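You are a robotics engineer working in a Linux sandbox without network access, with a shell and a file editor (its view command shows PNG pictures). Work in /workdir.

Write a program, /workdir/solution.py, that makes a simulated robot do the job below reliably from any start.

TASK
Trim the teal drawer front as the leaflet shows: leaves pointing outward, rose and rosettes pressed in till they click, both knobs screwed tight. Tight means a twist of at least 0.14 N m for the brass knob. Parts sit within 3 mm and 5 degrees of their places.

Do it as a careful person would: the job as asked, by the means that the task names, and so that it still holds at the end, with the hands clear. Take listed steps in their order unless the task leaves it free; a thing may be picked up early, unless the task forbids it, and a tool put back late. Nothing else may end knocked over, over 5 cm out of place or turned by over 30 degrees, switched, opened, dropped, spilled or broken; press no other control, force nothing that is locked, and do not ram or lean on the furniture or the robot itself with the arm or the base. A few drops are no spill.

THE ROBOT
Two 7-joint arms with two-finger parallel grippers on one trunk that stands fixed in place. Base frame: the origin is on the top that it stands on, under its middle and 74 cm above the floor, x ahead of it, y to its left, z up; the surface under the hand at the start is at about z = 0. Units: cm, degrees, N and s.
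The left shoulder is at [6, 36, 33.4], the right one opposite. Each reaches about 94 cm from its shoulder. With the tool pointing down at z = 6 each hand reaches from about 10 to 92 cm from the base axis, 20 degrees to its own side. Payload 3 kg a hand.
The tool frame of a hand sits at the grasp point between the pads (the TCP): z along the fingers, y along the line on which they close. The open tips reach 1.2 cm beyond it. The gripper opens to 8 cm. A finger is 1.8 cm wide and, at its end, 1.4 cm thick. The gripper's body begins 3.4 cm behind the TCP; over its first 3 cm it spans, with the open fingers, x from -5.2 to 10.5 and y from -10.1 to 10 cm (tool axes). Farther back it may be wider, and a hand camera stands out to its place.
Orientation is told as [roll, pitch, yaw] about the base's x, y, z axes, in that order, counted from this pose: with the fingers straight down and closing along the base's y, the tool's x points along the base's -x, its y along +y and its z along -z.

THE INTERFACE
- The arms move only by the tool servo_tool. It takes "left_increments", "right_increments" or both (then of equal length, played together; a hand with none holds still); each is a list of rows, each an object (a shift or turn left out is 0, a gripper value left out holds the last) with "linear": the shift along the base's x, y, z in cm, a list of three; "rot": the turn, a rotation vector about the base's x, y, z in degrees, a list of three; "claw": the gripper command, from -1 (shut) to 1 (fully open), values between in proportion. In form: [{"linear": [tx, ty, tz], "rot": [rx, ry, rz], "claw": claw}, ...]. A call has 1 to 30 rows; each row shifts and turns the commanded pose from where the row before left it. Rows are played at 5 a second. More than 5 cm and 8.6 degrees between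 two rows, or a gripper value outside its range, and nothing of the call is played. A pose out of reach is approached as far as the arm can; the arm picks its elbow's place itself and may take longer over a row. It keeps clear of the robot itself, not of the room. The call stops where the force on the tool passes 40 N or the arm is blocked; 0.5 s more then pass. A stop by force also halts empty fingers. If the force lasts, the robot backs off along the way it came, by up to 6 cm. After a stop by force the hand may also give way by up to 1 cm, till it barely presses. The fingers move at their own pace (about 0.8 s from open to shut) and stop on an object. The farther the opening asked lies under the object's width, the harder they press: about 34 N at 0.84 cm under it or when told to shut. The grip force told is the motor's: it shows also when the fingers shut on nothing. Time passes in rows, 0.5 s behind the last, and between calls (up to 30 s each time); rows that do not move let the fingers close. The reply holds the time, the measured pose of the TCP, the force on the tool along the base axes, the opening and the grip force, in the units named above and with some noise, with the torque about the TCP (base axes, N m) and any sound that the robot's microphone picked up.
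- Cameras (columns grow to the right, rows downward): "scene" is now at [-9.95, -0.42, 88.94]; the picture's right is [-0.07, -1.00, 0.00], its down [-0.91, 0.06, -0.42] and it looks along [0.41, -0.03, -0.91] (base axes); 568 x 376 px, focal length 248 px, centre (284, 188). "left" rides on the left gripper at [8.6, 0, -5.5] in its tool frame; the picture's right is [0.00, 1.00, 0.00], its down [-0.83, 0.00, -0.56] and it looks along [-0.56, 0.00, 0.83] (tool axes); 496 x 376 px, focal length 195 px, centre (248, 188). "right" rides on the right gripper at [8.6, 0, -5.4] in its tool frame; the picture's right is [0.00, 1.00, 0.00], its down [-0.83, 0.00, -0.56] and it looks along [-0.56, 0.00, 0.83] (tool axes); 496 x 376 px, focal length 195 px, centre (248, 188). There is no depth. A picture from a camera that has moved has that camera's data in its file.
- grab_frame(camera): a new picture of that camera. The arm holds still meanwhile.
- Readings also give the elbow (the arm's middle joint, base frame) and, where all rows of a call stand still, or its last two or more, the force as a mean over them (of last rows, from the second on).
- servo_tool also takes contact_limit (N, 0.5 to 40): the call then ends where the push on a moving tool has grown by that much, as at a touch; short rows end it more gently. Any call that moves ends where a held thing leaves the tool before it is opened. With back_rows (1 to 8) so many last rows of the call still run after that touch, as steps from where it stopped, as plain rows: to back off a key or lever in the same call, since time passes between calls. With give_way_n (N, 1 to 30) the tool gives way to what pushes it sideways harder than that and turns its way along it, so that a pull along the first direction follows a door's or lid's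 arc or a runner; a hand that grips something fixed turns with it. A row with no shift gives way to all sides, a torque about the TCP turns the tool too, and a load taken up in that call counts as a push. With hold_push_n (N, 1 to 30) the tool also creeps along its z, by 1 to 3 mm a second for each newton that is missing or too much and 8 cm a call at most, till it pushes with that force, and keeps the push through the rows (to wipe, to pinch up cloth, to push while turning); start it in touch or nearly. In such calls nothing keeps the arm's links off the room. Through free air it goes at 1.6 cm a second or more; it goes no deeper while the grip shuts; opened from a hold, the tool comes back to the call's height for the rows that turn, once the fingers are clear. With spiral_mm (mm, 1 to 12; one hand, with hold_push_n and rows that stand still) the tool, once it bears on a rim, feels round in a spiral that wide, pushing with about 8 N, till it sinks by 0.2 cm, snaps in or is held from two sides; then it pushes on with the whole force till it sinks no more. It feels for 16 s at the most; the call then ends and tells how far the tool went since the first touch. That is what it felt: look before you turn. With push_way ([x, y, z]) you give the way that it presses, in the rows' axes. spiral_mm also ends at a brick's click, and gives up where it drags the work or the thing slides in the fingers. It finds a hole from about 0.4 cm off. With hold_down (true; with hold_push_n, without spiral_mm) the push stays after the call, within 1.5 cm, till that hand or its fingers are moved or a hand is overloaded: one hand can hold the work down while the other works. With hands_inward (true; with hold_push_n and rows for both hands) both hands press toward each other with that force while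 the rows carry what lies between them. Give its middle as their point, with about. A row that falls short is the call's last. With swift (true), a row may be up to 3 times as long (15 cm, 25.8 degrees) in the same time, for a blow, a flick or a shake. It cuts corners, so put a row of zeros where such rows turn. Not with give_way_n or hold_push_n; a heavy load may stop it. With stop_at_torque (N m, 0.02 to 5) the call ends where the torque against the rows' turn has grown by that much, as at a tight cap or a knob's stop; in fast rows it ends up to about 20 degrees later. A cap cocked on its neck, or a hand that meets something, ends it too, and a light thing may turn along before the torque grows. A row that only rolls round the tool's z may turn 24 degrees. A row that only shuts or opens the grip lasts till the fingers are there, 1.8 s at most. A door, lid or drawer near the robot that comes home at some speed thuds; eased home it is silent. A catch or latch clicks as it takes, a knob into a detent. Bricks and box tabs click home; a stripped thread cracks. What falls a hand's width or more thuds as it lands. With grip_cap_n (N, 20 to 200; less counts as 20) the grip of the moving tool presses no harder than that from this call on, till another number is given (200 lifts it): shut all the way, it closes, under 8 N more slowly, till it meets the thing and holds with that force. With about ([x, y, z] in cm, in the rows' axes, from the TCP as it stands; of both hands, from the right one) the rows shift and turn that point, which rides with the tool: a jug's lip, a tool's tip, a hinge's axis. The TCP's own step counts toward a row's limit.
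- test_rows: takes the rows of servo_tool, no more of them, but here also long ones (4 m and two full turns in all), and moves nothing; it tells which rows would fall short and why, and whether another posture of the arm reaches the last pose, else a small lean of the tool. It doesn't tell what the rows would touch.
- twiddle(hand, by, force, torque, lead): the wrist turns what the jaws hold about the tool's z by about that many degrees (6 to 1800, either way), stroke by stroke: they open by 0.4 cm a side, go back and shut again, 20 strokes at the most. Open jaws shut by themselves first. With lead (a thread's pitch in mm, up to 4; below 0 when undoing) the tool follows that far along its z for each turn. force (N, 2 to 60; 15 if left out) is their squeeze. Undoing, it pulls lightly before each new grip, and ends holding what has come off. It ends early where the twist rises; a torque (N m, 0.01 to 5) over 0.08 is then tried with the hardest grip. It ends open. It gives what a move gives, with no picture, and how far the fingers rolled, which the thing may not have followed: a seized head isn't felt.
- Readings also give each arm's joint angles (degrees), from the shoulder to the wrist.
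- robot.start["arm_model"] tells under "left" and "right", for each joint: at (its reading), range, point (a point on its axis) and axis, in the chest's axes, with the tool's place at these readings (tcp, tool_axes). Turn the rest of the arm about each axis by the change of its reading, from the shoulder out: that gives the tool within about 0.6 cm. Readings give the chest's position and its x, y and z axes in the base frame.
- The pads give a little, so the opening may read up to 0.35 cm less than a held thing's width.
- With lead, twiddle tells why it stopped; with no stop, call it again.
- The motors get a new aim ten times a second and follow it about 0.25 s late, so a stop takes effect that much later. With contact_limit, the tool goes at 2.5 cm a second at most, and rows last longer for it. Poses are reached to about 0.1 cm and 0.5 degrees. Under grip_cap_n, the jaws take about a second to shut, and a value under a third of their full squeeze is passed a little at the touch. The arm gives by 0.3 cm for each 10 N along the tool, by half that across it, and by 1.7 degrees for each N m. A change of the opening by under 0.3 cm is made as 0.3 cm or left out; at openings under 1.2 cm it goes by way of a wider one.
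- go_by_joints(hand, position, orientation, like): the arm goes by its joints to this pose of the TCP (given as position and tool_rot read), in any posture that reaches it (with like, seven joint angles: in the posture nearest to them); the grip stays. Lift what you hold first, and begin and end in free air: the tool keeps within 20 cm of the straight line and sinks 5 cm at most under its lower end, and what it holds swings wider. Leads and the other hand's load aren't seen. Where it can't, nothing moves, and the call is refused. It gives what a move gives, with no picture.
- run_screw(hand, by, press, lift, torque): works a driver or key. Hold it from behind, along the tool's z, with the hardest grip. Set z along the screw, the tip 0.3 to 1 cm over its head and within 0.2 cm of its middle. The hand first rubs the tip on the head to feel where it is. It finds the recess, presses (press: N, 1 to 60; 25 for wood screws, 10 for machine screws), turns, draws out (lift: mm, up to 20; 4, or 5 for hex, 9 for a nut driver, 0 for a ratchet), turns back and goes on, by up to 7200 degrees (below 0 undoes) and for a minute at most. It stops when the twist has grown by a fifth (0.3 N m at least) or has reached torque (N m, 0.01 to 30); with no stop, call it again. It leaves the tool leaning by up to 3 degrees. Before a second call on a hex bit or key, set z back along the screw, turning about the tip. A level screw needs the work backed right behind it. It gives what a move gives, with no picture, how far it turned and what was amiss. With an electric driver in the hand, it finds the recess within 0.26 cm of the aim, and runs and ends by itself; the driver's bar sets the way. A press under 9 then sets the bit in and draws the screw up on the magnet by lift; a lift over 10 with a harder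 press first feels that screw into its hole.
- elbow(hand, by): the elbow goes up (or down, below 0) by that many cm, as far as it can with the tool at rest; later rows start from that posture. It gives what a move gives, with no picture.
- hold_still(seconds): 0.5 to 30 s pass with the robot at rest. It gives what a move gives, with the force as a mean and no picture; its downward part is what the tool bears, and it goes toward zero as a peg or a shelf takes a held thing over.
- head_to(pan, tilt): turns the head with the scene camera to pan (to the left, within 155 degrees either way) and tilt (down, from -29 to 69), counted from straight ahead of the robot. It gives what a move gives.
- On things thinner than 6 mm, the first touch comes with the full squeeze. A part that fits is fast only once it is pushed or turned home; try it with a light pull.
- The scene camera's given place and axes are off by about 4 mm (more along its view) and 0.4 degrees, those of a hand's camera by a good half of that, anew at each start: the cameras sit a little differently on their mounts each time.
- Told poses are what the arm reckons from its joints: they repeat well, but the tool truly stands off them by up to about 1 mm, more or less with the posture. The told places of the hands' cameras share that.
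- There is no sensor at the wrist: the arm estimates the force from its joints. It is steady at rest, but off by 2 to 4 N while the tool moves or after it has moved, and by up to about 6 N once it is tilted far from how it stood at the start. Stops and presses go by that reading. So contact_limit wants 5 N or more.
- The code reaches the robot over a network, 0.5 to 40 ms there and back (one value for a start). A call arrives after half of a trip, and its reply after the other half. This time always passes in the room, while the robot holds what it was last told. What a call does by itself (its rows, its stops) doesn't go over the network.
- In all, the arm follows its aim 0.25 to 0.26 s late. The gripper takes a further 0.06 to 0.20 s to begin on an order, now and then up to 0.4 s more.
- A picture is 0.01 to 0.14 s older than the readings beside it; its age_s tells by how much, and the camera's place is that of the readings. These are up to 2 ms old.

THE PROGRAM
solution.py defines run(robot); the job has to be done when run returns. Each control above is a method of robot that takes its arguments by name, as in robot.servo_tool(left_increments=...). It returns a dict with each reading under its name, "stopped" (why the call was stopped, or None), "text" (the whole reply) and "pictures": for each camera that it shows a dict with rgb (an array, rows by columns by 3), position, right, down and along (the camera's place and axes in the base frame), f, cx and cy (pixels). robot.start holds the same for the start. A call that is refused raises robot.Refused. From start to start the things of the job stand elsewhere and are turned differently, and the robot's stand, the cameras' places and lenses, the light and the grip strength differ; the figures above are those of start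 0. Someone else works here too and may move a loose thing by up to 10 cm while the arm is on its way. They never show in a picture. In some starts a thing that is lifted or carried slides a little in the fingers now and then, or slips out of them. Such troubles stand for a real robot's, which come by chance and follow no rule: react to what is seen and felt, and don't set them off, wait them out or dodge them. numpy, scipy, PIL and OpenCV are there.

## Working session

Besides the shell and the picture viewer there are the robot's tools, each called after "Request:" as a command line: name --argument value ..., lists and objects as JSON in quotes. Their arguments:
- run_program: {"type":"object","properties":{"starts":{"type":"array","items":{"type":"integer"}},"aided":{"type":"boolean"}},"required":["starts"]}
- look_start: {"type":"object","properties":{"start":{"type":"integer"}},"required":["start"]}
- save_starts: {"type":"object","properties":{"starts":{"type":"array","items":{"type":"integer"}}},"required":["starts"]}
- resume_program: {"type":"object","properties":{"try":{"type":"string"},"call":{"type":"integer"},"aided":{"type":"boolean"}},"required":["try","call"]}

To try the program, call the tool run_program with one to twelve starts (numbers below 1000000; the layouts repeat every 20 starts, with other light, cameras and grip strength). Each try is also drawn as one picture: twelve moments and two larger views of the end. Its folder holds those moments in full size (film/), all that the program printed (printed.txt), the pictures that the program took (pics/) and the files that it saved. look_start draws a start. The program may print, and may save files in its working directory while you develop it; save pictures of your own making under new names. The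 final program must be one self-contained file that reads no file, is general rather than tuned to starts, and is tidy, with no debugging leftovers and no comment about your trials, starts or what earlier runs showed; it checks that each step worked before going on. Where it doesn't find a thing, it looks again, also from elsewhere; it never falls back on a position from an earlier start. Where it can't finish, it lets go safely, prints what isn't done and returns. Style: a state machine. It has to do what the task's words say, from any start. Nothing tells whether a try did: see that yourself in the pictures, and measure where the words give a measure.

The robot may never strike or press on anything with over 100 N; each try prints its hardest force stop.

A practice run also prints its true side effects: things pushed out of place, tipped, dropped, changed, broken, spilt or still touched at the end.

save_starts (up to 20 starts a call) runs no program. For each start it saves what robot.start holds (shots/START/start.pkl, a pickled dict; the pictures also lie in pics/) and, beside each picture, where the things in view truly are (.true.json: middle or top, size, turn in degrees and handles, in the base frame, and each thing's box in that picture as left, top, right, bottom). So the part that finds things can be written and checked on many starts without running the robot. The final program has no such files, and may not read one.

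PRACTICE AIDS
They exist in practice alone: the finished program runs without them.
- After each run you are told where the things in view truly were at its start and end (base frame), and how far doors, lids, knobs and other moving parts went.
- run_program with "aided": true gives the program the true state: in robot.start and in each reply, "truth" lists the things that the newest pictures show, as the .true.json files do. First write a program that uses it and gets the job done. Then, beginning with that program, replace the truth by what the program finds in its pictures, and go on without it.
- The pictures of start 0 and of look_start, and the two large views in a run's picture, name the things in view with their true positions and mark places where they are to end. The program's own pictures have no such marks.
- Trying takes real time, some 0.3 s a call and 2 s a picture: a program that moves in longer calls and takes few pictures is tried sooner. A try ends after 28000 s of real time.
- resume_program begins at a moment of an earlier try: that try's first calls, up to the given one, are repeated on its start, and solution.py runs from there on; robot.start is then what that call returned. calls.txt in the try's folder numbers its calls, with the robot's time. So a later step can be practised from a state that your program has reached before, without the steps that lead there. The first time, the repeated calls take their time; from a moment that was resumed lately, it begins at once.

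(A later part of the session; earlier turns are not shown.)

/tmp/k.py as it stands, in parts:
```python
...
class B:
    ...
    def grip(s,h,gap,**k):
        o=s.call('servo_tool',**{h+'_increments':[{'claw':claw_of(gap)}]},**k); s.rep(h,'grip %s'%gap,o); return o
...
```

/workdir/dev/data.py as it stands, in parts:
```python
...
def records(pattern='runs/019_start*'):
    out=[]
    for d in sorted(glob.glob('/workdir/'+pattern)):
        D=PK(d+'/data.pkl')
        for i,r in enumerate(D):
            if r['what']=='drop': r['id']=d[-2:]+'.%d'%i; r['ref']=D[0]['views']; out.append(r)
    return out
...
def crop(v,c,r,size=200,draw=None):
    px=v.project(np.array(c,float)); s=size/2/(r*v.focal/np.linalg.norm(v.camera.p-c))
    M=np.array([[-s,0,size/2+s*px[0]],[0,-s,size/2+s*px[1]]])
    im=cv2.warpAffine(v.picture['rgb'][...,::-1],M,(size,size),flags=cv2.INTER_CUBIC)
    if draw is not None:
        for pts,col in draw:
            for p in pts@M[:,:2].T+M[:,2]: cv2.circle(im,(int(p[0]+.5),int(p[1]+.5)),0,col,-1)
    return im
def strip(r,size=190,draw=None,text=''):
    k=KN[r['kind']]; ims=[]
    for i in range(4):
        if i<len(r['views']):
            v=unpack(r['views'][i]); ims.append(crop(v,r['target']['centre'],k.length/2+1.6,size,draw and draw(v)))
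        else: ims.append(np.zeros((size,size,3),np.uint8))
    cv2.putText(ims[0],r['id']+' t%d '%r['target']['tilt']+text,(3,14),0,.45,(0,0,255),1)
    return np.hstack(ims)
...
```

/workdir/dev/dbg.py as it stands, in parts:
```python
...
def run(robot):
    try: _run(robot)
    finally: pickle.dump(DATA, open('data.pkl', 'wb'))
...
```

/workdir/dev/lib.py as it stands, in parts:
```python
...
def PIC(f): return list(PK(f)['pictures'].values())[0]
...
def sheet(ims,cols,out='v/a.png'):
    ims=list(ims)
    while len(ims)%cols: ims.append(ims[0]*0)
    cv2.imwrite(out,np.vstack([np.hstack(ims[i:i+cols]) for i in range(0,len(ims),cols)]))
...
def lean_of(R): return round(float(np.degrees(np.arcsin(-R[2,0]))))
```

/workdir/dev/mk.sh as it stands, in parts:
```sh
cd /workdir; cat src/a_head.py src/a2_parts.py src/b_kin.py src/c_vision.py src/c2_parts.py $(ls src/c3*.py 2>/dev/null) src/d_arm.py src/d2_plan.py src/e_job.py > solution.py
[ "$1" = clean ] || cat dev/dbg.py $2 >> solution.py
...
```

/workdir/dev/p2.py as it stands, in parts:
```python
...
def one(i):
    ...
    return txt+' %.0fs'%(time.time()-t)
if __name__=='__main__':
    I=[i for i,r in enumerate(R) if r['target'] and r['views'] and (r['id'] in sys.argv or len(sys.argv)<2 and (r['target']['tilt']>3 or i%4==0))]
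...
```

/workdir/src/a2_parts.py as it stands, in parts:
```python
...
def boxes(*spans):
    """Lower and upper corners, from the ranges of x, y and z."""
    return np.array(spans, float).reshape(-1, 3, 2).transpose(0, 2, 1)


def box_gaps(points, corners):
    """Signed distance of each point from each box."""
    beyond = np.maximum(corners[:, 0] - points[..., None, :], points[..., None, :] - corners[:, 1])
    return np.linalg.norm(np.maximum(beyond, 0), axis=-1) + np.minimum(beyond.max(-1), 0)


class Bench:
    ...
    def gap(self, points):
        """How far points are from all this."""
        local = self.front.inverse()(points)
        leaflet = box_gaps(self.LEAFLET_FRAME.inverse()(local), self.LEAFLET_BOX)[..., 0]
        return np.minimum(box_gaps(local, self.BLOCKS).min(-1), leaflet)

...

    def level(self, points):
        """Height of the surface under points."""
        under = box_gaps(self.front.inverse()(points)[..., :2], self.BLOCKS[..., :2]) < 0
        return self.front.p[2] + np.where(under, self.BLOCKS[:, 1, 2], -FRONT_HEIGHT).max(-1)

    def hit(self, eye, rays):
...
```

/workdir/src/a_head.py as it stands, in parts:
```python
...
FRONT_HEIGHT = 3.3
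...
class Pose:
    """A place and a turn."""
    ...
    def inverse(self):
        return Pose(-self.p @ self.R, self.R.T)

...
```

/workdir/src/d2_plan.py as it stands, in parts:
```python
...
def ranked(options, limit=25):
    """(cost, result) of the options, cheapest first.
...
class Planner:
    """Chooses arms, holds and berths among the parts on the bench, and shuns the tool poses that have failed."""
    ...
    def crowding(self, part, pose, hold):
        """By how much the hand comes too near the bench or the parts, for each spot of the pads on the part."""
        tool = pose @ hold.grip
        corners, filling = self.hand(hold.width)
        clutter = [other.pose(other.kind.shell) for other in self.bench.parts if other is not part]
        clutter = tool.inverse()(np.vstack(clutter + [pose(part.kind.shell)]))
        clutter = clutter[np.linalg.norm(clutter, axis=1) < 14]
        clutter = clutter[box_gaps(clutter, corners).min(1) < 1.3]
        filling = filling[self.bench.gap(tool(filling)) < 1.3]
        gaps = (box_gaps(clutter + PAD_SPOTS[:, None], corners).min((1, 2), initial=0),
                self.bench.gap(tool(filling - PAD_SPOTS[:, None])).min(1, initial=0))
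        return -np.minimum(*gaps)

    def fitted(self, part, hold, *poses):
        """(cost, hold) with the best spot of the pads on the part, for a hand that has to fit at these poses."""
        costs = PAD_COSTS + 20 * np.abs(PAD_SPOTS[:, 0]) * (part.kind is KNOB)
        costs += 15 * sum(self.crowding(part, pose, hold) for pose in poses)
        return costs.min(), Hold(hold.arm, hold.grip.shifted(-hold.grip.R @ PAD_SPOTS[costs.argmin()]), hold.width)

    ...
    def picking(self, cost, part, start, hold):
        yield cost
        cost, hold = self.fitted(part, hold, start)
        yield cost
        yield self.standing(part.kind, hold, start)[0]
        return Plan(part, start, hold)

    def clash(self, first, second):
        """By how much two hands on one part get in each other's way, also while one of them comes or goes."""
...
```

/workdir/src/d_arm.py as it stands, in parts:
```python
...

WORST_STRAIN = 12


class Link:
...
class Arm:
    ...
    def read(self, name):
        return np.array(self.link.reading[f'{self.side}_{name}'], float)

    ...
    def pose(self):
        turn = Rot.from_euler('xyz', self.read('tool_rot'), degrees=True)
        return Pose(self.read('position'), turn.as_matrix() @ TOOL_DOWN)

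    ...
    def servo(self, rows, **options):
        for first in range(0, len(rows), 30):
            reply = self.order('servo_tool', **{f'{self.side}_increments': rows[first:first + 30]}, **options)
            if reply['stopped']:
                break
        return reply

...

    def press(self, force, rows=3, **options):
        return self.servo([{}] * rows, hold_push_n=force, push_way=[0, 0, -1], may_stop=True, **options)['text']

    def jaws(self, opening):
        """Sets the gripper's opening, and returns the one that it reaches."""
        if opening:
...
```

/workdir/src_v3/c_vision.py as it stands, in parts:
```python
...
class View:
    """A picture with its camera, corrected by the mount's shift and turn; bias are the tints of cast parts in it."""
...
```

```bash
cd /workdir && sed -n 44,100p runs/020_start2/log.txt | cut -c1-220; sed -n 292,301p runs/020_start3/log.txt | cut -c1-260;  sed -n 338,346p runs/020_start4/log.txt | cut -c1-260
```

```text
42   67.2 go_by l 34.83 -33.38 9.64 | 0.1 -0.1 -1.0 F -0.6 0.9 -0.3 g 5.9 0.1 [59, 54, 12, 72, -12, 55, 72]  
43   67.9 servo l 33.09 -33.47 9.77 | 0.1 -0.2 -0.4 F -0.5 -0.5 0.1 g 5.9 0.1   
44   picture p013_rose0
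HOVER [-0.12 -0.06  0.  ] -0.6 0.86
45   69.0 servo l 32.97 -33.55 7.2 | 0.0 0.4 -0.4 F -0.3 -0.4 -1.2 g 5.9 0.0   
46   69.8 servo l 32.95 -33.59 7.07 | 0.0 0.4 -0.4 F -0.4 -0.9 -1.2 g 5.9 0.1   
47   70.5 servo l 32.94 -33.6 7.08 | 0.0 -0.1 -0.4 F -0.3 0.0 -1.1 g 5.9 0.1   
48   72.6 servo l 32.92 -33.61 4.03 | -0.3 -0.1 -0.9 F -0.5 -2.3 -0.6 g 5.9 0.1  {'contact_limit': 10} 
49   74.1 servo l 32.94 -33.56 4.03 | -0.3 -0.1 -0.9 F -0.1 -1.7 -1.7 g 4.4 31.8   
50   75.6 servo l 32.94 -33.53 5.22 | -0.3 -0.1 -0.9 F -0.3 -1.3 -3.2 g 4.4 31.7  {'contact_limit': 15} 
51   76.8 servo l 32.97 -33.64 9.01 | 0.1 -0.2 -0.9 F -0.1 -0.1 -0.6 g 0.7 0.1   stopped in row 5 (left hand): the held thing left the tool; the commanded pose is now the measured one
TROUBLE lift rose0 Trouble('the part slipped out of the left hand')
52   77.7 servo l 32.96 -33.62 9.03 | 0.2 -0.1 -0.9 F 0.1 -0.2 -1.1 g 0.8 0.1   
53   79.3 servo l 33.02 -33.62 11.01 | 0.1 -0.1 -0.9 F 0.7 -0.8 -1.1 g 0.8 0.1  {'contact_limit': 12} 
54   80.6 servo l 32.99 -33.63 14.04 | 0.2 -0.1 -0.9 F -0.8 0.0 -1.7 g 0.8 0.0   
55   81.3 servo l 34.86 -33.52 14.01 | 0.2 -0.1 -0.9 F -0.9 -0.7 -0.8 g 0.8 0.1   
56   83.7 go_by l 56.42 9.43 43.28 | 4.7 -1.8 -1.0 F 0.0 -0.9 0.5 g 0.8 0.1 [27, 2, 3, 102, -5, 78, 30]  
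57   85.7 go_by l 33.99 42.0 52.03 | 0.1 0.1 0.0 F 0.1 -1.4 -0.6 g 0.8 0.1 [-11, -47, 0, 132, 0, 95, -12]  
58   87.1 servo l 33.97 42.03 52.01 | 0.0 -0.1 0.0 F 0.0 -1.3 -0.4 g 7.95 0.1   
59   87.8 servo r 33.99 -41.99 52.01 | -0.1 -0.1 0.0 F 1.2 -2.1 -0.4 g 7.97 0.0   
60   picture p014_rose0
61   picture p015_rose0
62   picture p016_rose0
FOUND [(np.float64(0.94), [33.0, -34.2, 4.1]), (np.float64(0.93), [32.7, -34.2, 4.1]), (np.float64(0.93), [33.0, -34.1, 4.0])]
63   94.8 go_by l 56.5 6.69 42.81 | -6.3 -10.4 -71.7 F -1.0 -0.4 -0.5 g 7.95 0.0 [22, 2, 5, 103, 12, 72, -49]  
64   96.9 go_by l 34.95 -35.38 12.3 | -0.1 -21.8 -135.3 F 0.9 0.0 -0.5 g 7.95 0.0 [61, 51, 4, 74, 23, 50, -86]  
65   98.6 servo l 31.75 -35.53 12.18 | 0.3 -22.2 -134.8 F 0.3 -1.3 -0.5 g 7.95 0.0   
66   picture p017_rose0
67   99.6 servo l 35.0 -35.52 12.14 | 0.2 -22.3 -134.8 F -0.3 -1.3 0.2 g 7.95 0.1   
68  103.4 go_by l 34.99 -35.39 12.2 | 0.0 -22.0 -45.1 F 0.7 -1.1 0.0 g 7.95 0.1 [63, 46, 6, 87, -27, 29, 43]  
69  104.1 servo l 34.33 -35.47 12.29 | 0.1 -22.0 -45.1 F -0.1 -0.5 -0.7 g 7.95 0.0   
70   picture p018_rose0
71  106.7 go_by l 34.86 -33.47 12.23 | 0.2 -22.0 20.0 F -0.5 -0.6 -1.2 g 7.95 0.1 [62, 54, 15, 70, -39, 64, 110]  
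72   picture p019_rose0
73  113.3 go_by l 31.22 -33.6 12.12 | -0.1 -22.0 160.1 F 1.0 -0.3 -1.3 g 7.95 0.1 [64, 64, 5, 47, 11, 84, -136]  
74   picture p020_rose0
EXAMINED 4 [(np.float64(1.39), [32.87, -33.65, 3.58], 1), (np.float64(0.43), [32.62, -33.91, 4.64], 117)] ('TRUTH', [33.0, -33.6, 3.6], -89.0, 0, [1.9, 5.3])
COST 0.4
PLAN rose0 left [ 32.87 -33.67   2.66] [0.   0.   1.35] yaw -71 lean 0 second None berth [31.1 -2.5  3.3] cpu 15
75  121.5 servo l 31.21 -33.61 12.27 | -0.1 -22.0 160.1 F 0.7 -0.2 -1.6 g 5.85 0.0   
76  122.5 servo l 34.88 -33.22 12.34 | 0.1 -21.8 160.1 F 0.9 -2.0 -0.6 g 5.85 0.1   
77  126.5 go_by l 34.94 -33.44 9.67 | -0.1 0.2 -70.6 F 0.3 0.3 0.0 g 5.85 0.0 [58, 54, 13, 71, -12, 56, 3]  
78  127.3 servo l 32.78 -33.68 9.78 | 0.4 -0.1 -70.6 F 0.7 -0.2 0.2 g 5.85 0.1   
79   picture p021_rose0
HOVER [ 0.01 -0.12  0.  ] -70.6 0.91
80  128.4 servo l 32.97 -33.81 7.08 | -0.2 0.1 -70.7 F -0.9 -0.5 -0.3 g 5.85 0.1   
81  129.2 servo l 32.96 -33.81 7.09 | -0.2 0.1 -70.7 F -1.0 -0.2 -0.7 g 5.85 0.0   
82  129.9 servo l 32.84 -33.83 7.08 | -0.2 0.1 -70.7 F -0.6 -0.3 -0.6 g 5.85 0.1   
83  132.0 servo l 32.94 -33.68 4.06 | 0.1 -0.5 -70.7 F 0.8 -1.2 0.0 g 5.85 0.1  {'contact_limit': 10} 
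84  132.8 servo l 32.94 -33.76 4.03 | 0.3 0.1 -70.6 F 0.4 -0.7 -0.9 g 5.85 0.1  {'contact_limit': 10} 
85  134.2 servo l 32.96 -33.76 4.05 | 0.3 0.0 -70.6 F 0.0 -0.9 -0.9 g 4.4 32.5   
86  135.7 servo l 32.91 -33.77 5.21 | 0.3 0.0 -70.6 F -0.3 -0.3 -2.1 g 4.4 31.9  {'contact_limit': 15} 
87  137.2 servo l 32.88 -33.75 9.83 | -0.1 0.1 -70.7 F 0.4 -0.6 -1.4 g 4.4 32.0   
88   picture p022_rose0
HOLES [[0.01, 0.18, 0.0]]
89  140.5 servo l 31.21 -2.56 9.7 | -0.4 -0.1 -0.4 F -0.2 -1.4 -0.9 g 4.4 31.3   
90   picture p023_rose0
236  406.7 servo r 28.4 35.96 9.94 | 0.1 -0.1 0.1 F 1.9 1.0 0.2 g 2.7 0.2   
237   picture p041_long7
HOVER [-0.    0.04  0.  ] 0.1 0.97
238  408.1 servo r 28.35 36.08 6.11 | 0.1 0.1 0.2 F 1.6 0.6 -0.3 g 2.7 0.1   
239  409.6 servo r 28.44 36.06 4.3 | -0.4 0.1 0.1 F 0.4 1.2 0.5 g 2.7 0.1  {'contact_limit': 10} 
240  410.6 servo r 28.44 36.06 4.3 | -0.4 0.1 0.1 F 0.3 1.5 0.4 g 1.29 39.0   
241  412.2 servo r 28.43 36.12 5.49 | -0.4 0.1 0.1 F 0.2 0.1 -2.1 g 1.29 38.8  {'contact_limit': 15} 
242  413.4 servo r 28.41 36.04 9.07 | 0.0 -0.1 0.2 F 0.2 1.6 -2.5 g 0.0 30.3   stopped in row 4 (right hand): the held thing left the tool; the commanded pose is now the measured one
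TROUBLE lift long7 Trouble('the part slipped out of the right hand')
243  414.1 servo r 28.41 36.03 9.05 | -0.1 -0.1 0.2 F 0.2 1.5 -2.5 g 0.0 30.1   
HOVER [ 0.  -0.1  0. ] 179.9 0.89
275  432.8 servo l 33.0 46.01 6.08 | -0.1 8.2 0.2 F 1.4 1.0 1.0 g 2.69 0.0   stops so far: 2, the hardest at 40 N
276  433.5 servo l 32.96 46.05 6.09 | -0.1 7.7 -0.3 F 1.1 0.5 2.1 g 2.69 0.0   stops so far: 2, the hardest at 40 N
277  435.1 servo l 32.84 46.04 4.2 | 0.3 8.0 0.1 F 1.8 2.7 1.1 g 2.69 0.1  {'contact_limit': 10} stops so far: 2, the hardest at 40 N
278  436.2 servo l 32.84 46.04 4.19 | 0.3 8.0 0.1 F 1.8 2.8 1.3 g 1.31 27.4   stops so far: 2, the hardest at 40 N
279  437.7 servo l 32.91 46.03 5.38 | 0.3 8.0 0.1 F 2.0 2.7 1.2 g 1.31 26.8  {'contact_limit': 15} stops so far: 2, the hardest at 40 N
280  438.9 servo l 32.83 46.02 9.23 | 0.3 8.0 0.1 F 1.5 1.1 -0.2 g 0.0 21.0   stops so far: 2, the hardest at 40 N | stopped in row 5 (left hand): the held thing left the tool; the commanded pose is now the measured one
TROUBLE lift long8 Trouble('the part slipped out of the left hand')
281  439.6 servo l 32.82 46.03 9.2 | 0.3 8.0 0.1 F 2.2 0.9 0.4 g 0.0 21.3   stops so far: 2, the hardest at 40 N
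```

```bash
cd /workdir && for s in 1 2 3 4; do echo == $s; grep -A3 "heard: snap" runs/020_start$s/log.txt | cut -c1-150 | sed 's/stops so far.*//' | awk '{print $1,$2,$4,$5,$6,$7,$13,$14,$15,$17,$18,$19,$20}' | head -20; done; grep -n -B4 -A2 "stops so far: 2" runs/020_start4/log.txt | head -12 | cut -c1-260
```

```text
== 1
56 90.0 r 25.89 -7.48 4.61 -3.2 -0.8 26.8 4.38 42.1 {'hold_push_n': 28,
57 91.4 r 25.89 -7.49 4.6 0.1 1.4 -0.2 5.59 0.1  
58 92.5 r 25.92 -7.46 4.53 1.0 1.5 0.6 5.59 0.0 {'contact_limit': 12}
59 93.8 r 25.92 -7.47 4.53 0.9 1.7 0.2 6.58 0.1  
--            
146 242.1 l 19.96 2.57 4.69 0.9 1.6 2.0 2.81 42.9 {'hold_push_n': 10,
SPIRAL [-0.01 0.05]          
147 243.0 l 19.95 2.57 4.68 0.8 1.9 0.9 4.0 0.2  
148 244.5 l 19.93 2.63 6.58 0.9 0.7 -0.9 4.0 0.0 {'contact_limit': 12}
--            
172 305.4 l 20.06 -17.31 4.74 0.0 6.9 28.0 2.79 43.4 {'hold_push_n': 28,
173 307.2 l 20.08 -17.27 4.74 1.9 0.0 1.5 3.99 0.1  
174 308.8 l 20.09 -17.28 5.81 1.3 0.7 -1.4 3.99 0.1 {'contact_limit': 12}
175 309.9 l 20.06 -17.22 8.82 1.2 1.3 -1.0 3.99 0.0  
--            
208 377.8 r 32.36 2.72 5.06 -8.5 -8.1 28.4 2.77 43.2 {'hold_push_n': 28,
209 379.5 r 32.35 2.71 5.06 -1.9 1.1 -0.5 3.98 0.1  
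210 381.1 r 32.37 2.66 6.15 -0.5 1.1 -0.9 3.98 0.0 {'contact_limit': 12}
211 382.4 r 32.44 2.64 9.08 -0.9 1.0 -0.6 3.98 0.1  
--            
== 2
95 153.9 l 31.13 -2.44 4.61 -4.9 5.1 27.9 4.42 31.8 {'hold_push_n': 28,
96 155.7 l 31.13 -2.43 4.6 1.1 0.3 -0.2 5.62 0.1  
97 156.7 l 31.15 -2.4 4.55 0.6 -0.8 0.8 5.6 0.1 {'contact_limit': 12}
98 157.8 l 31.15 -2.41 4.59 0.7 -1.5 0.6 6.6 0.0  
--            
176 277.4 l 25.03 7.52 4.58 0.2 0.3 1.2 2.85 32.4 {'hold_push_n': 10,
SPIRAL [ 0.14 -0.02]         
177 278.4 l 25.02 7.53 4.56 -1.3 -0.1 0.1 4.05 0.1  
178 279.9 l 25.01 7.53 6.58 -1.0 0.2 -1.7 4.05 0.1 {'contact_limit': 12}
--            
200 312.0 l 24.79 -12.57 4.55 -4.3 9.9 28.3 2.85 32.0 {'hold_push_n': 28,
201 313.7 l 24.76 -12.55 4.55 -0.7 -0.7 -0.9 4.05 0.0  
202 314.7 l 24.79 -12.59 4.52 -0.2 -0.4 -0.5 4.05 0.0 {'contact_limit': 12}
203 315.6 l 24.8 -12.59 4.52 -0.2 -0.6 -0.6 5.05 0.0  
--            
229 370.3 l 36.89 7.38 4.67 -1.8 1.1 27.4 2.83 31.8 {'hold_push_n': 28,
230 371.7 l 36.89 7.39 4.67 0.9 -0.5 0.3 4.03 0.1  
231 372.7 l 36.89 7.39 4.66 1.4 -0.2 0.6 4.03 0.1 {'contact_limit': 12}
232 373.6 l 36.78 7.39 4.64 1.1 0.2 0.1 5.03 0.1  
--            
== 3
58 88.1 l 26.05 2.42 4.74 -5.2 7.8 29.6 4.37 38.3 {'hold_push_n': 28,
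59 89.9 l 26.0 2.43 4.73 0.3 -0.7 0.6 5.56 0.1  
60 91.4 l 26.01 2.49 5.83 0.1 -0.2 0.5 5.56 0.1 {'contact_limit': 12}
61 92.7 l 26.09 2.5 8.95 0.3 -1.2 -0.4 5.56 0.1  
--            
138 225.0 l 19.93 12.53 4.95 -0.7 -1.1 0.9 2.78 38.8 {'hold_push_n': 10,
SPIRAL [-0.02 0.15]          
139 225.9 l 19.93 12.51 4.94 -0.1 -1.0 -1.4 3.98 0.0  
140 227.4 l 19.93 12.58 6.91 0.4 -1.6 -0.3 3.98 0.0 {'contact_limit': 12}
--            
166 269.2 l 19.91 -7.57 4.77 -2.2 8.3 27.1 2.81 39.3 {'hold_push_n': 28,
167 270.9 l 19.91 -7.53 4.76 0.7 -0.6 0.1 4.0 0.2  
168 272.4 l 19.85 -7.56 5.81 0.4 -0.2 0.4 4.0 0.0 {'contact_limit': 12}
169 273.7 l 19.83 -7.51 8.85 0.0 -0.7 -0.1 4.0 0.1  
--            
193 319.6 l 32.01 12.5 4.73 -0.2 -0.5 0.9 2.82 39.0 {'hold_push_n': 10,
SPIRAL [-0.03 -0.1 ]         
194 320.5 l 32.01 12.51 4.72 0.3 -0.6 0.5 4.02 0.0  
195 322.0 l 31.95 12.5 6.7 0.2 -0.5 0.1 4.02 0.0 {'contact_limit': 12}
--            
== 4
58 92.0 l 30.83 7.53 4.76 -4.0 8.8 26.6 4.39 26.8 {'hold_push_n': 28,
59 93.8 l 30.82 7.55 4.75 1.3 0.6 0.8 5.59 0.0  
60 94.7 l 30.78 7.58 4.52 2.7 1.6 1.4 5.59 0.1 {'contact_limit': 12}
61 95.5 l 30.78 7.58 4.52 1.6 1.0 1.7 6.6 0.1  
--            
141 214.9 r 25.02 17.46 4.84 -0.6 -7.8 28.7 2.81 26.1 {'hold_push_n': 28,
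142 216.3 r 25.01 17.45 4.83 0.8 -0.5 0.3 4.0 0.0  
143 217.8 r 25.03 17.32 5.74 0.4 0.5 0.1 4.0 0.0 {'contact_limit': 12}
144 219.1 r 25.01 17.3 8.83 0.4 -0.3 1.6 4.0 0.1  
--            
173 259.4 l 24.83 -2.55 4.62 0.3 7.1 26.2 2.83 26.7 {'hold_push_n': 28,
174 261.2 l 24.79 -2.52 4.61 1.2 0.9 2.1 4.05 0.0  
175 262.0 l 24.78 -2.55 4.51 1.3 0.6 1.4 4.05 0.1 {'contact_limit': 12}
176 262.9 l 24.78 -2.55 4.51 1.9 0.5 1.8 5.04 0.0  
--            
201 301.5 l 36.85 17.61 4.56 -3.3 2.9 27.9 2.83 26.8 {'hold_push_n': 28,
202 303.4 l 36.84 17.61 4.56 1.5 1.0 1.0 4.05 0.0  
203 304.4 l 36.85 17.62 4.54 2.8 1.1 2.0 4.05 0.5 {'contact_limit': 12}
204 305.3 l 36.79 17.6 4.53 2.7 1.3 0.4 4.95 0.2  
--            
207-172  256.9 servo l 24.82 -2.53 4.8 | -0.2 0.1 0.2 F 1.6 0.7 0.9 g 2.83 26.8  {'contact_limit': 6} stops so far: 1, the hardest at 40 N | stopped in row 14 (left hand): TOUCH
208-INSERT [ 0.03 -0.02  0.12]
209-173  259.4 servo l 24.83 -2.55 4.62 | 0.1 -0.3 -0.3 F 0.3 7.1 26.2 g 2.83 26.7  {'hold_push_n': 28, 'push_way': [0, 0, -1]} heard: snap | stops so far: 1, the hardest at 40 N
210-174  261.2 servo l 24.79 -2.52 4.61 | 0.1 -0.3 -0.3 F 1.2 0.9 2.1 g 4.05 0.0   stops so far: 1, the hardest at 40 N
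211:175  262.0 servo l 24.78 -2.55 4.51 | 0.1 -0.3 -0.3 F 1.3 0.6 1.4 g 4.05 0.1  {'contact_limit': 12} stops so far: 2, the hardest at 40 N | stopped in row 2 (left hand): the force on the tool passed its limit at 40 N (the readings are from after the stop); 
212:176  262.9 servo l 24.78 -2.55 4.51 | 0.1 -0.3 -0.3 F 1.9 0.5 1.8 g 5.04 0.0   stops so far: 2, the hardest at 40 N
213:177  264.4 servo l 24.81 -2.54 6.53 | 0.1 -0.3 -0.3 F 2.7 1.0 0.9 g 5.04 0.1  {'contact_limit': 12} stops so far: 2, the hardest at 40 N
214:178  265.7 servo l 24.79 -2.57 9.52 | 0.1 -0.3 -0.3 F 2.5 1.0 0.4 g 5.04 0.0   stops so far: 2, the hardest at 40 N
215-179   picture p032_rosette4
216-CHECK [0.07 0.05 0.  ] 0.0 1.0 ('TRUTH', [24.9, -2.6, 3.9], -90.0, 0, [2.5, 5.2])
217:180  267.0 servo l 24.78 -2.55 9.51 | 0.1 -0.3 -0.3 F 3.0 0.9 0.3 g 0.0 21.0   stops so far: 2, the hardest at 40 N
218:181  267.9 servo l 24.82 -2.47 7.5 | 0.1 -0.2 -0.2 F 0.4 -0.2 2.8 g 0.0 21.4   stops so far: 2, the hardest at 40 N
```

```bash
cd /workdir && cp -r src src_v4 && python3 - <<'E'
import re
p='src/d_arm.py'; s=open(p).read()
s=s.replace("""WORST_STRAIN = 12
""","""WORST_STRAIN = 12
GIVE_PER_NEWTON = 0.033
""")
s=s.replace("""    def press(self, force, rows=3, **options):
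        return self.servo([{}] * rows, hold_push_n=force, push_way=[0, 0, -1], may_stop=True, **options)['text']
""","""    def press(self, force, rows=3, **options):
        \"\"\"Pushes down with a force, and then takes back what the arm gave under it.\"\"\"
        if not self.servo([{}] * rows, hold_push_n=force, push_way=[0, 0, -1], may_stop=True, **options)['stopped']:
            self.servo([{'linear': [0, 0, GIVE_PER_NEWTON * force]}], may_stop=True)
""")
open(p,'w').write(s)
E
cat > dev/st.py <<'E'
exec(open('/workdir/dev/data.py').read())
R=records()
from collections import defaultdict
D=defaultdict(list)
for r in R:
    if r['target']:
        c=Pose(*r['front']).inverse()(np.array(r['target']['centre']))
        D[r['kind']].append('%d(%s:%d,%d,%.1f)'%(r['target']['tilt'],r['id'],*c))
    else: D[r['kind']].append('999(%s)'%r['id'])
for k,v in D.items(): print(k,len(v),' '.join(sorted(v,key=lambda t:int(t.split('(')[0]))),'\n')
E
python3 dev/st.py
```

```text
rose 8 0(20.1:2,-12,1.7) 0(23.1:1,-14,1.7) 21(21.1:7,-14,1.7) 129(24.1:2,-19,0.9) 136(22.1:11,-28,1.3) 143(25.1:-10,-24,-0.0) 144(26.1:6,-28,1.3) 144(27.1:-2,-25,1.2) 

leaf 11 0(20.3:-5,7,1.0) 0(22.2:3,5,0.9) 0(23.3:7,13,1.0) 0(24.2:1,12,1.0) 0(25.2:13,18,-0.8) 0(26.2:7,14,1.0) 39(20.2:5,6,0.9) 39(23.2:-3,12,0.9) 90(21.2:13,-10,-0.8) 180(22.3:16,22,-0.9) 180(27.2:16,26,-0.9) 

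rosette 24 0(20.5:2,-23,0.0) 0(20.6:-5,-30,0.0) 0(20.7:5,-28,0.8) 0(21.4:-5,-23,-0.0) 0(21.5:0,-26,0.8) 0(21.6:-5,-30,-0.0) 0(22.5:14,-19,-0.5) 0(23.4:-2,-28,0.8) 0(23.6:-5,-37,-0.0) 0(24.3:-8,-3,1.4) 0(24.4:-5,-28,0.8) 0(24.5:-5,-24,-0.0) 0(25.3:-3,5,1.4) 0(25.4:-5,-29,0.8) 0(25.5:5,-9,0.6) 0(27.3:0,-13,1.3) 31(20.4:0,-22,0.7) 31(21.3:-3,5,1.3) 31(22.4:-2,-10,1.2) 31(24.6:-5,-29,0.7) 31(26.3:-7,-14,1.3) 31(27.4:18,-15,-0.6) 32(22.6:-6,-20,-0.6) 88(23.5:25,-4,-1.2) 

long moulding 15 0(20.9:2,35,0.5) 0(26.5:3,4,1.1) 6(26.4:13,30,-0.1) 13(23.7:-8,22,-0.9) 64(21.8:2,21,0.2) 90(25.6:7,26,0.1) 90(27.5:-18,2,-2.7) 91(21.7:-11,18,-1.1) 130(20.8:11,38,0.3) 130(24.7:-1,19,-0.9) 130(25.7:2,16,0.9) 130(27.6:0,27,0.2) 133(22.7:6,20,-0.9) 180(22.8:0,30,0.4) 180(23.8:5,33,0.5) 

short moulding 15 0(20.11:-4,23,0.5) 0(21.9:9,30,0.5) 0(21.10:-1,23,-0.3) 0(22.9:-1,28,-0.4) 0(23.9:-1,28,-0.3) 0(24.8:4,0,1.1) 0(24.9:13,13,-0.7) 0(25.8:-2,32,0.5) 0(25.9:-1,23,-0.3) 0(26.6:5,24,0.5) 0(27.7:-1,28,-0.4) 0(27.8:-1,23,-0.4) 12(26.7:0,9,1.1) 42(20.10:6,20,-0.9) 90(23.10:12,-2,-1.1) 

knob 16 0(21.11:8,10,2.1) 0(21.12:17,-28,0.3) 0(22.11:2,-32,1.4) 0(23.11:22,-36,0.3) 0(24.10:10,-14,0.3) 0(25.10:-3,-6,2.1) 0(25.11:9,-27,1.5) 0(26.9:13,-19,0.3) 0(27.10:6,-22,1.4) 78(24.11:14,-28,-0.5) 78(26.8:-13,11,-2.0) 78(27.9:13,-27,-0.6) 153(22.10:11,-5,0.3) 180(20.12:12,-19,0.3) 180(20.13:14,-28,0.3) 180(23.12:6,-34,1.5) 
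```

```bash
cd /workdir && export OMP_NUM_THREADS=1 OPENBLAS_NUM_THREADS=1 && cat > dev/p3.py <<'E'
exec(open('/workdir/dev/p2.py').read().split("if __name__")[0])
import cProfile,pstats
i=[r['id'] for r in R].index(sys.argv[1])
cProfile.run('print(one(i))','/tmp/prof')
pstats.Stats('/tmp/prof').sort_stats('cumtime').print_stats(22)
E
(timeout 280 python3 dev/p3.py 24.11 | cut -c1-150 > /tmp/a.txt &  timeout 280 python3 dev/p3.py 26.1 | cut -c1-150 > /tmp/b.txt; wait); cat /tmp/a.txt /tmp/b.txt | grep -v "^$"
```

```text
24.11 knob    t 78 [ 15 -29   0] cost 8.2 tray r lean -44 roll 0 w3.0 -> lean 35 72s
Fri Dec 25 08:40:56 2026    /tmp/prof
         5220344 function calls (5201428 primitive calls) in 72.258 seconds
   Ordered by: cumulative time
   List reduced from 287 to 22 due to restriction <22>
   ncalls  tottime  percall  cumtime  percall filename:lineno(function)
        1    0.000    0.000   72.292   72.292 {built-in method builtins.exec}
        1    0.000    0.000   72.292   72.292 <string>:1(<module>)
        1    0.000    0.000   72.291   72.291 <string>:5(one)
        1    0.001    0.001   72.128   72.128 <string>:157(choose)
 15101/16    0.018    0.000   72.126    4.508 {built-in method builtins.next}
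       35    0.067    0.002   72.126    2.061 /workdir/src/d2_plan.py:25(ranked)
        1    0.001    0.001   67.869   67.869 /workdir/src/d2_plan.py:183(relayed)
    18432    0.039    0.000   65.706    0.004 /workdir/src/d2_plan.py:172(receiving)
    59696   18.505    0.000   63.727    0.001 /workdir/src/a2_parts.py:115(box_gaps)
   255715   44.602    0.000   44.602    0.000 {method 'reduce' of 'numpy.ufunc' objects}
     4608    0.158    0.000   39.887    0.009 /workdir/src/d2_plan.py:149(clash)
    68905    0.051    0.000   31.067    0.000 {method 'max' of 'numpy.ndarray' objects}
     4804    0.109    0.000   28.937    0.006 /workdir/src/d2_plan.py:107(fitted)
     4845    0.026    0.000   28.791    0.006 {built-in method builtins.sum}
     9768    0.017    0.000   28.764    0.003 /workdir/src/d2_plan.py:110(<genexpr>)
     4964    0.657    0.000   28.748    0.006 /workdir/src/d2_plan.py:94(crowding)
    11060    0.077    0.000    7.750    0.001 /workdir/src/a2_parts.py:143(gap)
     1913    0.003    0.000    4.250    0.002 /workdir/src/d2_plan.py:126(carrying)
       33    0.003    0.000    3.004    0.091 /workdir/src/b_kin.py:107(stations)
       40    0.000    0.000    2.880    0.072 /workdir/src/d2_plan.py:123(standing)
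26.1  rose    t144 [  7 -29   1] cost 7.1 tray l lean 0 roll 0 w4.6 -> lean 0 RELAY w4.6 129s
Fri Dec 25 08:41:53 2026    /tmp/prof
         19393454 function calls (19334763 primitive calls) in 129.413 seconds
   Ordered by: cumulative time
   List reduced from 288 to 22 due to restriction <22>
   ncalls  tottime  percall  cumtime  percall filename:lineno(function)
        1    0.000    0.000  129.451  129.451 {built-in method builtins.exec}
        1    0.000    0.000  129.451  129.451 <string>:1(<module>)
        1    0.000    0.000  129.451  129.451 <string>:5(one)
        1    0.000    0.000  129.282  129.282 <string>:157(choose)
  21821/5    0.019    0.000  129.281   25.856 {built-in method builtins.next}
 1146/582    0.065    0.000  129.269    0.222 /workdir/src/d2_plan.py:25(ranked)
    69408   31.294    0.000  100.841    0.001 /workdir/src/a2_parts.py:115(box_gaps)
     4636    0.173    0.000   99.438    0.021 /workdir/src/d2_plan.py:107(fitted)
     7665    0.041    0.000   99.215    0.013 {built-in method builtins.sum}
    11000    0.036    0.000   99.174    0.009 /workdir/src/d2_plan.py:110(<genexpr>)
     6364    1.721    0.000   99.138    0.016 /workdir/src/d2_plan.py:94(crowding)
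     5184    0.018    0.000   70.848    0.014 /workdir/src/d2_plan.py:126(carrying)
   686026   70.637    0.000   70.637    0.000 {method 'reduce' of 'numpy.ufunc' objects}
        2    0.012    0.006   58.385   29.192 /workdir/src/d2_plan.py:183(relayed)
    14660    0.022    0.000   56.107    0.004 /workdir/src/d2_plan.py:172(receiving)
    24272    0.907    0.000   48.437    0.002 /workdir/src/a2_parts.py:143(gap)
   109911    0.078    0.000   46.647    0.000 {method 'max' of 'numpy.ndarray' objects}
      207    0.016    0.000   17.218    0.083 /workdir/src/b_kin.py:107(stations)
     3028    0.039    0.000   17.194    0.006 /workdir/src/d2_plan.py:113(station)
     2133    0.694    0.000   15.621    0.007 /workdir/src/b_kin.py:70(solve)
```

```bash
cd /workdir && export OMP_NUM_THREADS=1 OPENBLAS_NUM_THREADS=1 && grep -n "box_gaps" src/*.py && python3 - <<'E'
p='src/a2_parts.py'; s=open(p).read()
s=s.replace('''    """Signed distance of each point from each box."""
    beyond = np.maximum(corners[:, 0] - points[..., None, :], points[..., None, :] - corners[:, 1])
    return np.linalg.norm(np.maximum(beyond, 0), axis=-1) + np.minimum(beyond.max(-1), 0)
''','''    """Signed distances of points from boxes; the result's first axis runs over the boxes."""
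    middles, sizes = corners.mean(1).T, np.ptp(corners, axis=1).T
    beyond = np.abs(points.reshape(-1, len(middles)).T[:, None].copy() - middles[..., None]) - sizes[..., None] / 2
    gaps = np.sqrt((np.maximum(beyond, 0) ** 2).sum(0)) + np.minimum(beyond.max(0), 0)
    return gaps.reshape(len(corners), *points.shape[:-1])
''')
s=s.replace("self.LEAFLET_BOX)[..., 0]","self.LEAFLET_BOX)[0]").replace("box_gaps(local, self.BLOCKS).min(-1)","box_gaps(local, self.BLOCKS).min(0)")
s=s.replace('''    def level(self, points):
        """Height of the surface under points."""
        under = box_gaps(self.front.inverse()(points)[..., :2], self.BLOCKS[..., :2]) < 0
        return self.front.p[2] + np.where(under, self.BLOCKS[:, 1, 2], -FRONT_HEIGHT).max(-1)
''','''    def level(self, point):
        """Height of the surface under a point."""
        under = box_gaps(self.front.inverse()(point)[:2], self.BLOCKS[..., :2]) < 0
        return self.front.p[2] + self.BLOCKS[under, 1, 2].max(initial=-FRONT_HEIGHT)
''')
open(p,'w').write(s)
p='src/d2_plan.py'; s=open(p).read()
s=s.replace("box_gaps(clutter, corners).min(1) < 1.3","box_gaps(clutter, corners).min(0) < 1.3").replace("corners).min((1, 2), initial=0)","corners).min((0, 2), initial=0)")
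open(p,'w').write(s)
E
(timeout 280 python3 dev/p3.py 24.11 | cut -c1-150 > /tmp/a.txt &  timeout 280 python3 dev/p3.py 26.1 | cut -c1-150 > /tmp/b.txt; wait); cat /tmp/a.txt /tmp/b.txt | grep -v "^$"
```

```text
src/a2_parts.py:115:def box_gaps(points, corners):
src/a2_parts.py:146:        leaflet = box_gaps(self.LEAFLET_FRAME.inverse()(local), self.LEAFLET_BOX)[..., 0]
src/a2_parts.py:147:        return np.minimum(box_gaps(local, self.BLOCKS).min(-1), leaflet)
src/a2_parts.py:155:        under = box_gaps(self.front.inverse()(points)[..., :2], self.BLOCKS[..., :2]) < 0
src/d2_plan.py:101:        clutter = clutter[box_gaps(clutter, corners).min(1) < 1.3]
src/d2_plan.py:103:        gaps = (box_gaps(clutter + PAD_SPOTS[:, None], corners).min((1, 2), initial=0),
src/d2_plan.py:154:                gaps = box_gaps((a.grip.inverse() @ b.grip.backed(back))(self.hand(b.width)[1]), self.hand(a.width)[0])
24.11 knob    t 78 [ 15 -29   0] cost 8.2 tray r lean -44 roll 0 w3.0 -> lean 35 14s
Fri Dec 25 08:42:29 2026    /tmp/prof
         6125394 function calls (6106478 primitive calls) in 14.343 seconds
   Ordered by: cumulative time
   List reduced from 293 to 22 due to restriction <22>
   ncalls  tottime  percall  cumtime  percall filename:lineno(function)
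        1    0.000    0.000   14.367   14.367 {built-in method builtins.exec}
        1    0.000    0.000   14.367   14.367 <string>:1(<module>)
        1    0.000    0.000   14.367   14.367 <string>:5(one)
        1    0.000    0.000   14.227   14.227 <string>:157(choose)
 15101/16    0.007    0.000   14.225    0.889 {built-in method builtins.next}
       35    0.022    0.001   14.225    0.406 /workdir/src/d2_plan.py:25(ranked)
        1    0.000    0.000   12.457   12.457 /workdir/src/d2_plan.py:183(relayed)
    18432    0.013    0.000   10.843    0.001 /workdir/src/d2_plan.py:172(receiving)
    59696    6.284    0.000    8.375    0.000 /workdir/src/a2_parts.py:115(box_gaps)
     4608    0.082    0.000    5.731    0.001 /workdir/src/d2_plan.py:149(clash)
     4804    0.046    0.000    5.615    0.001 /workdir/src/d2_plan.py:107(fitted)
     4845    0.009    0.000    5.551    0.001 {built-in method builtins.sum}
     9768    0.005    0.000    5.542    0.001 /workdir/src/d2_plan.py:110(<genexpr>)
     4964    0.413    0.000    5.536    0.001 /workdir/src/d2_plan.py:94(crowding)
       33    0.002    0.000    2.705    0.082 /workdir/src/b_kin.py:107(stations)
       40    0.000    0.000    2.598    0.065 /workdir/src/d2_plan.py:123(standing)
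       40    0.001    0.000    2.595    0.065 /workdir/src/d2_plan.py:113(station)
      302    0.139    0.000    2.570    0.009 /workdir/src/b_kin.py:70(solve)
   434803    1.996    0.000    1.996    0.000 {method 'reduce' of 'numpy.ufunc' objects}
     1913    0.003    0.000    1.763    0.001 /workdir/src/d2_plan.py:126(carrying)
    11060    0.041    0.000    1.621    0.000 /workdir/src/a2_parts.py:145(gap)
   236581    1.419    0.000    1.456    0.000 /workdir/src/a_head.py:76(__call__)
26.1  rose    t144 [  7 -29   1] cost 7.1 tray l lean 0 roll 0 w4.6 -> lean 0 RELAY w4.6 35s
Fri Dec 25 08:42:49 2026    /tmp/prof
         20434574 function calls (20375883 primitive calls) in 34.878 seconds
   Ordered by: cumulative time
   List reduced from 294 to 22 due to restriction <22>
   ncalls  tottime  percall  cumtime  percall filename:lineno(function)
        1    0.000    0.000   34.907   34.907 {built-in method builtins.exec}
        1    0.000    0.000   34.907   34.907 <string>:1(<module>)
        1    0.000    0.000   34.907   34.907 <string>:5(one)
        1    0.000    0.000   34.775   34.775 <string>:157(choose)
  21821/5    0.011    0.000   34.774    6.955 {built-in method builtins.next}
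 1146/582    0.039    0.000   34.763    0.060 /workdir/src/d2_plan.py:25(ranked)
        2    0.010    0.005   22.248   11.124 /workdir/src/d2_plan.py:183(relayed)
    14660    0.011    0.000   20.370    0.001 /workdir/src/d2_plan.py:172(receiving)
     4636    0.079    0.000   16.889    0.004 /workdir/src/d2_plan.py:107(fitted)
     7665    0.020    0.000   16.786    0.002 {built-in method builtins.sum}
    11000    0.017    0.000   16.765    0.002 /workdir/src/d2_plan.py:110(<genexpr>)
     6364    1.573    0.000   16.749    0.003 /workdir/src/d2_plan.py:94(crowding)
      207    0.013    0.000   15.436    0.075 /workdir/src/b_kin.py:107(stations)
     3028    0.027    0.000   15.402    0.005 /workdir/src/d2_plan.py:113(station)
    69408   10.405    0.000   14.160    0.000 /workdir/src/a2_parts.py:115(box_gaps)
     2133    0.601    0.000   13.986    0.007 /workdir/src/b_kin.py:70(solve)
     5184    0.013    0.000   12.492    0.002 /workdir/src/d2_plan.py:126(carrying)
    11074    0.061    0.000   10.436    0.001 /workdir/src/d2_plan.py:158(meeting)
    24272    0.171    0.000    8.143    0.000 /workdir/src/a2_parts.py:145(gap)
    11544    0.132    0.000    6.805    0.001 /workdir/src/b_kin.py:63(strain)
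26392/6616    0.033    0.000    5.879    0.001 {built-in method builtins.min}
     9888    0.024    0.000    5.838    0.001 /workdir/src/b_kin.py:84(<lambda>)
```

```bash
cd /workdir && export OMP_NUM_THREADS=1 OPENBLAS_NUM_THREADS=1 && cat > dev/p4.py <<'E'
src=open('/workdir/dev/p2.py').read().split("if __name__")[0]
exec(src)
def dbg(self,part,berths,leans):
    holds=self.holds(part.kind,part.pose,self.arms,leans)
    print(part.pose.R.round(2))
    for c,plan in islice(ranked(self.picking(cost,part,start,hold) for cost,hold,start in holds),16):
        T=plan.start@plan.hold.grip
        other=[a for a in self.arms if a is not plan.hold.arm]
        res=[]
        for cost,hold,_ in self.holds(part.kind,berths[0],other,(0,15,-15,25,-25)):
            c2,h=self.fitted(part,hold,berths[0]); res.append((round(cost+c2+20*self.clash(plan.hold,h),1),round(self.clash(plan.hold,h),2),lean_of((berths[0]@h.grip).R),round(h.width,1)))
        print('%.1f'%c,plan.hold.arm.side,'w%.1f'%plan.hold.width,'lean',lean_of(T.R),plan.hold.grip.p.round(1),plan.hold.grip.R[:,0].round(1),[tuple(map(float,r)) for r in sorted(res)[:2]])
    return iter(())
Planner.relayed=dbg
print(one([r['id'] for r in R].index(sys.argv[1])))
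E
python3 dev/p4.py 21.2
```

```text
[[-0.47  0.13 -0.87]
 [ 0.81 -0.32 -0.48]
 [-0.35 -0.94  0.04]]
5.7 left w4.9 lean 0 [-0.3 -1.2  0.5] [-0.  0.  1.] [(14.8, 0.67, 0.0, 4.9), (16.3, 0.67, 15.0, 4.9)]
5.7 right w4.9 lean 0 [-0.3 -1.2  0.5] [-0.  0.  1.] [(14.8, 0.67, 0.0, 4.9), (16.3, 0.67, 15.0, 4.9)]
5.7 left w4.9 lean 0 [-0.3 -1.2  0.5] [-0. -0. -1.] [(16.3, 0.67, -15.0, 4.9), (16.3, 0.67, 15.0, 4.9)]
5.7 right w4.9 lean 0 [-0.3 -1.2  0.5] [-0. -0. -1.] [(16.3, 0.67, -15.0, 4.9), (16.3, 0.67, 15.0, 4.9)]
8.1 left w4.9 lean 10 [-0.3 -1.3  0.2] [0.  0.2 1. ] [(16.3, 0.67, 15.0, 4.9), (17.0, 0.65, 25.0, 4.9)]
8.1 right w4.9 lean 10 [-0.3 -1.3  0.2] [0.  0.2 1. ] [(16.3, 0.67, 15.0, 4.9), (17.0, 0.65, 25.0, 4.9)]
8.1 left w4.9 lean -10 [-0.3 -1.3  0.2] [-0.  -0.2 -1. ] [(16.3, 0.67, -15.0, 4.9), (16.3, 0.67, 15.0, 4.9)]
8.1 right w4.9 lean -10 [-0.3 -1.3  0.2] [-0.  -0.2 -1. ] [(16.3, 0.67, -15.0, 4.9), (16.3, 0.67, 15.0, 4.9)]
8.8 left w4.9 lean -10 [-0.3 -1.3  0.8] [-0.  -0.1  1. ] [(14.8, 0.67, 0.0, 4.9), (16.3, 0.67, 15.0, 4.9)]
8.8 right w4.9 lean -10 [-0.3 -1.3  0.8] [-0.  -0.1  1. ] [(14.8, 0.67, 0.0, 4.9), (16.3, 0.67, 15.0, 4.9)]
8.8 left w4.9 lean 10 [-0.3 -1.3  0.8] [-0.   0.1 -1. ] [(14.8, 0.67, 0.0, 4.9), (14.8, 0.67, 0.0, 4.9)]
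8.8 right w4.9 lean 10 [-0.3 -1.3  0.8] [-0.   0.1 -1. ] [(14.8, 0.67, 0.0, 4.9), (14.8, 0.67, 0.0, 4.9)]
10.1 right w4.9 lean 20 [-0.3 -1.3  0.5] [0.  0.4 0.9] [(17.3, 0.67, 25.0, 4.9), (31.0, 1.4, -15.0, 4.9)]
10.1 left w4.9 lean -20 [-0.3 -1.3  0.6] [ 0.  -0.3  1. ] [(14.8, 0.67, 0.0, 4.9), (16.3, 0.67, -15.0, 4.9)]
10.1 right w4.9 lean -20 [-0.3 -1.3  0.6] [ 0.  -0.3  1. ] [(14.8, 0.67, 0.0, 4.9), (16.3, 0.67, -15.0, 4.9)]
10.1 left w4.9 lean 20 [-0.3 -1.3  0.6] [-0.   0.3 -1. ] [(14.8, 0.67, 0.0, 4.9), (14.8, 0.67, 0.0, 4.9)]
21.2  leaf    t 90 [ 13 -11  -1] cost 32.0 seat OTHER l lean -8 roll 0 w2.3 -> lean -8 3s
```

```bash
cd /workdir && export OMP_NUM_THREADS=1 OPENBLAS_NUM_THREADS=1 && cat > dev/v1.py <<'E'
exec(open('/workdir/dev/data.py').read())
ims=[]
for f in ('p022','p023','p024','p025'):
    v=View(PIC(f'runs/020_start1/{f}_leaf1.pkl')); ims.append(crop(v,np.array([31.2,.4,4.3]),4,300))
R={r['id']:r for r in records()}
sheet([np.hstack(ims)]+[cv2.resize(strip(R[i],300),(1200,300)) for i in ('21.2','20.2')],1)
E
python3 dev/v1.py
```

```text
(no output)
```

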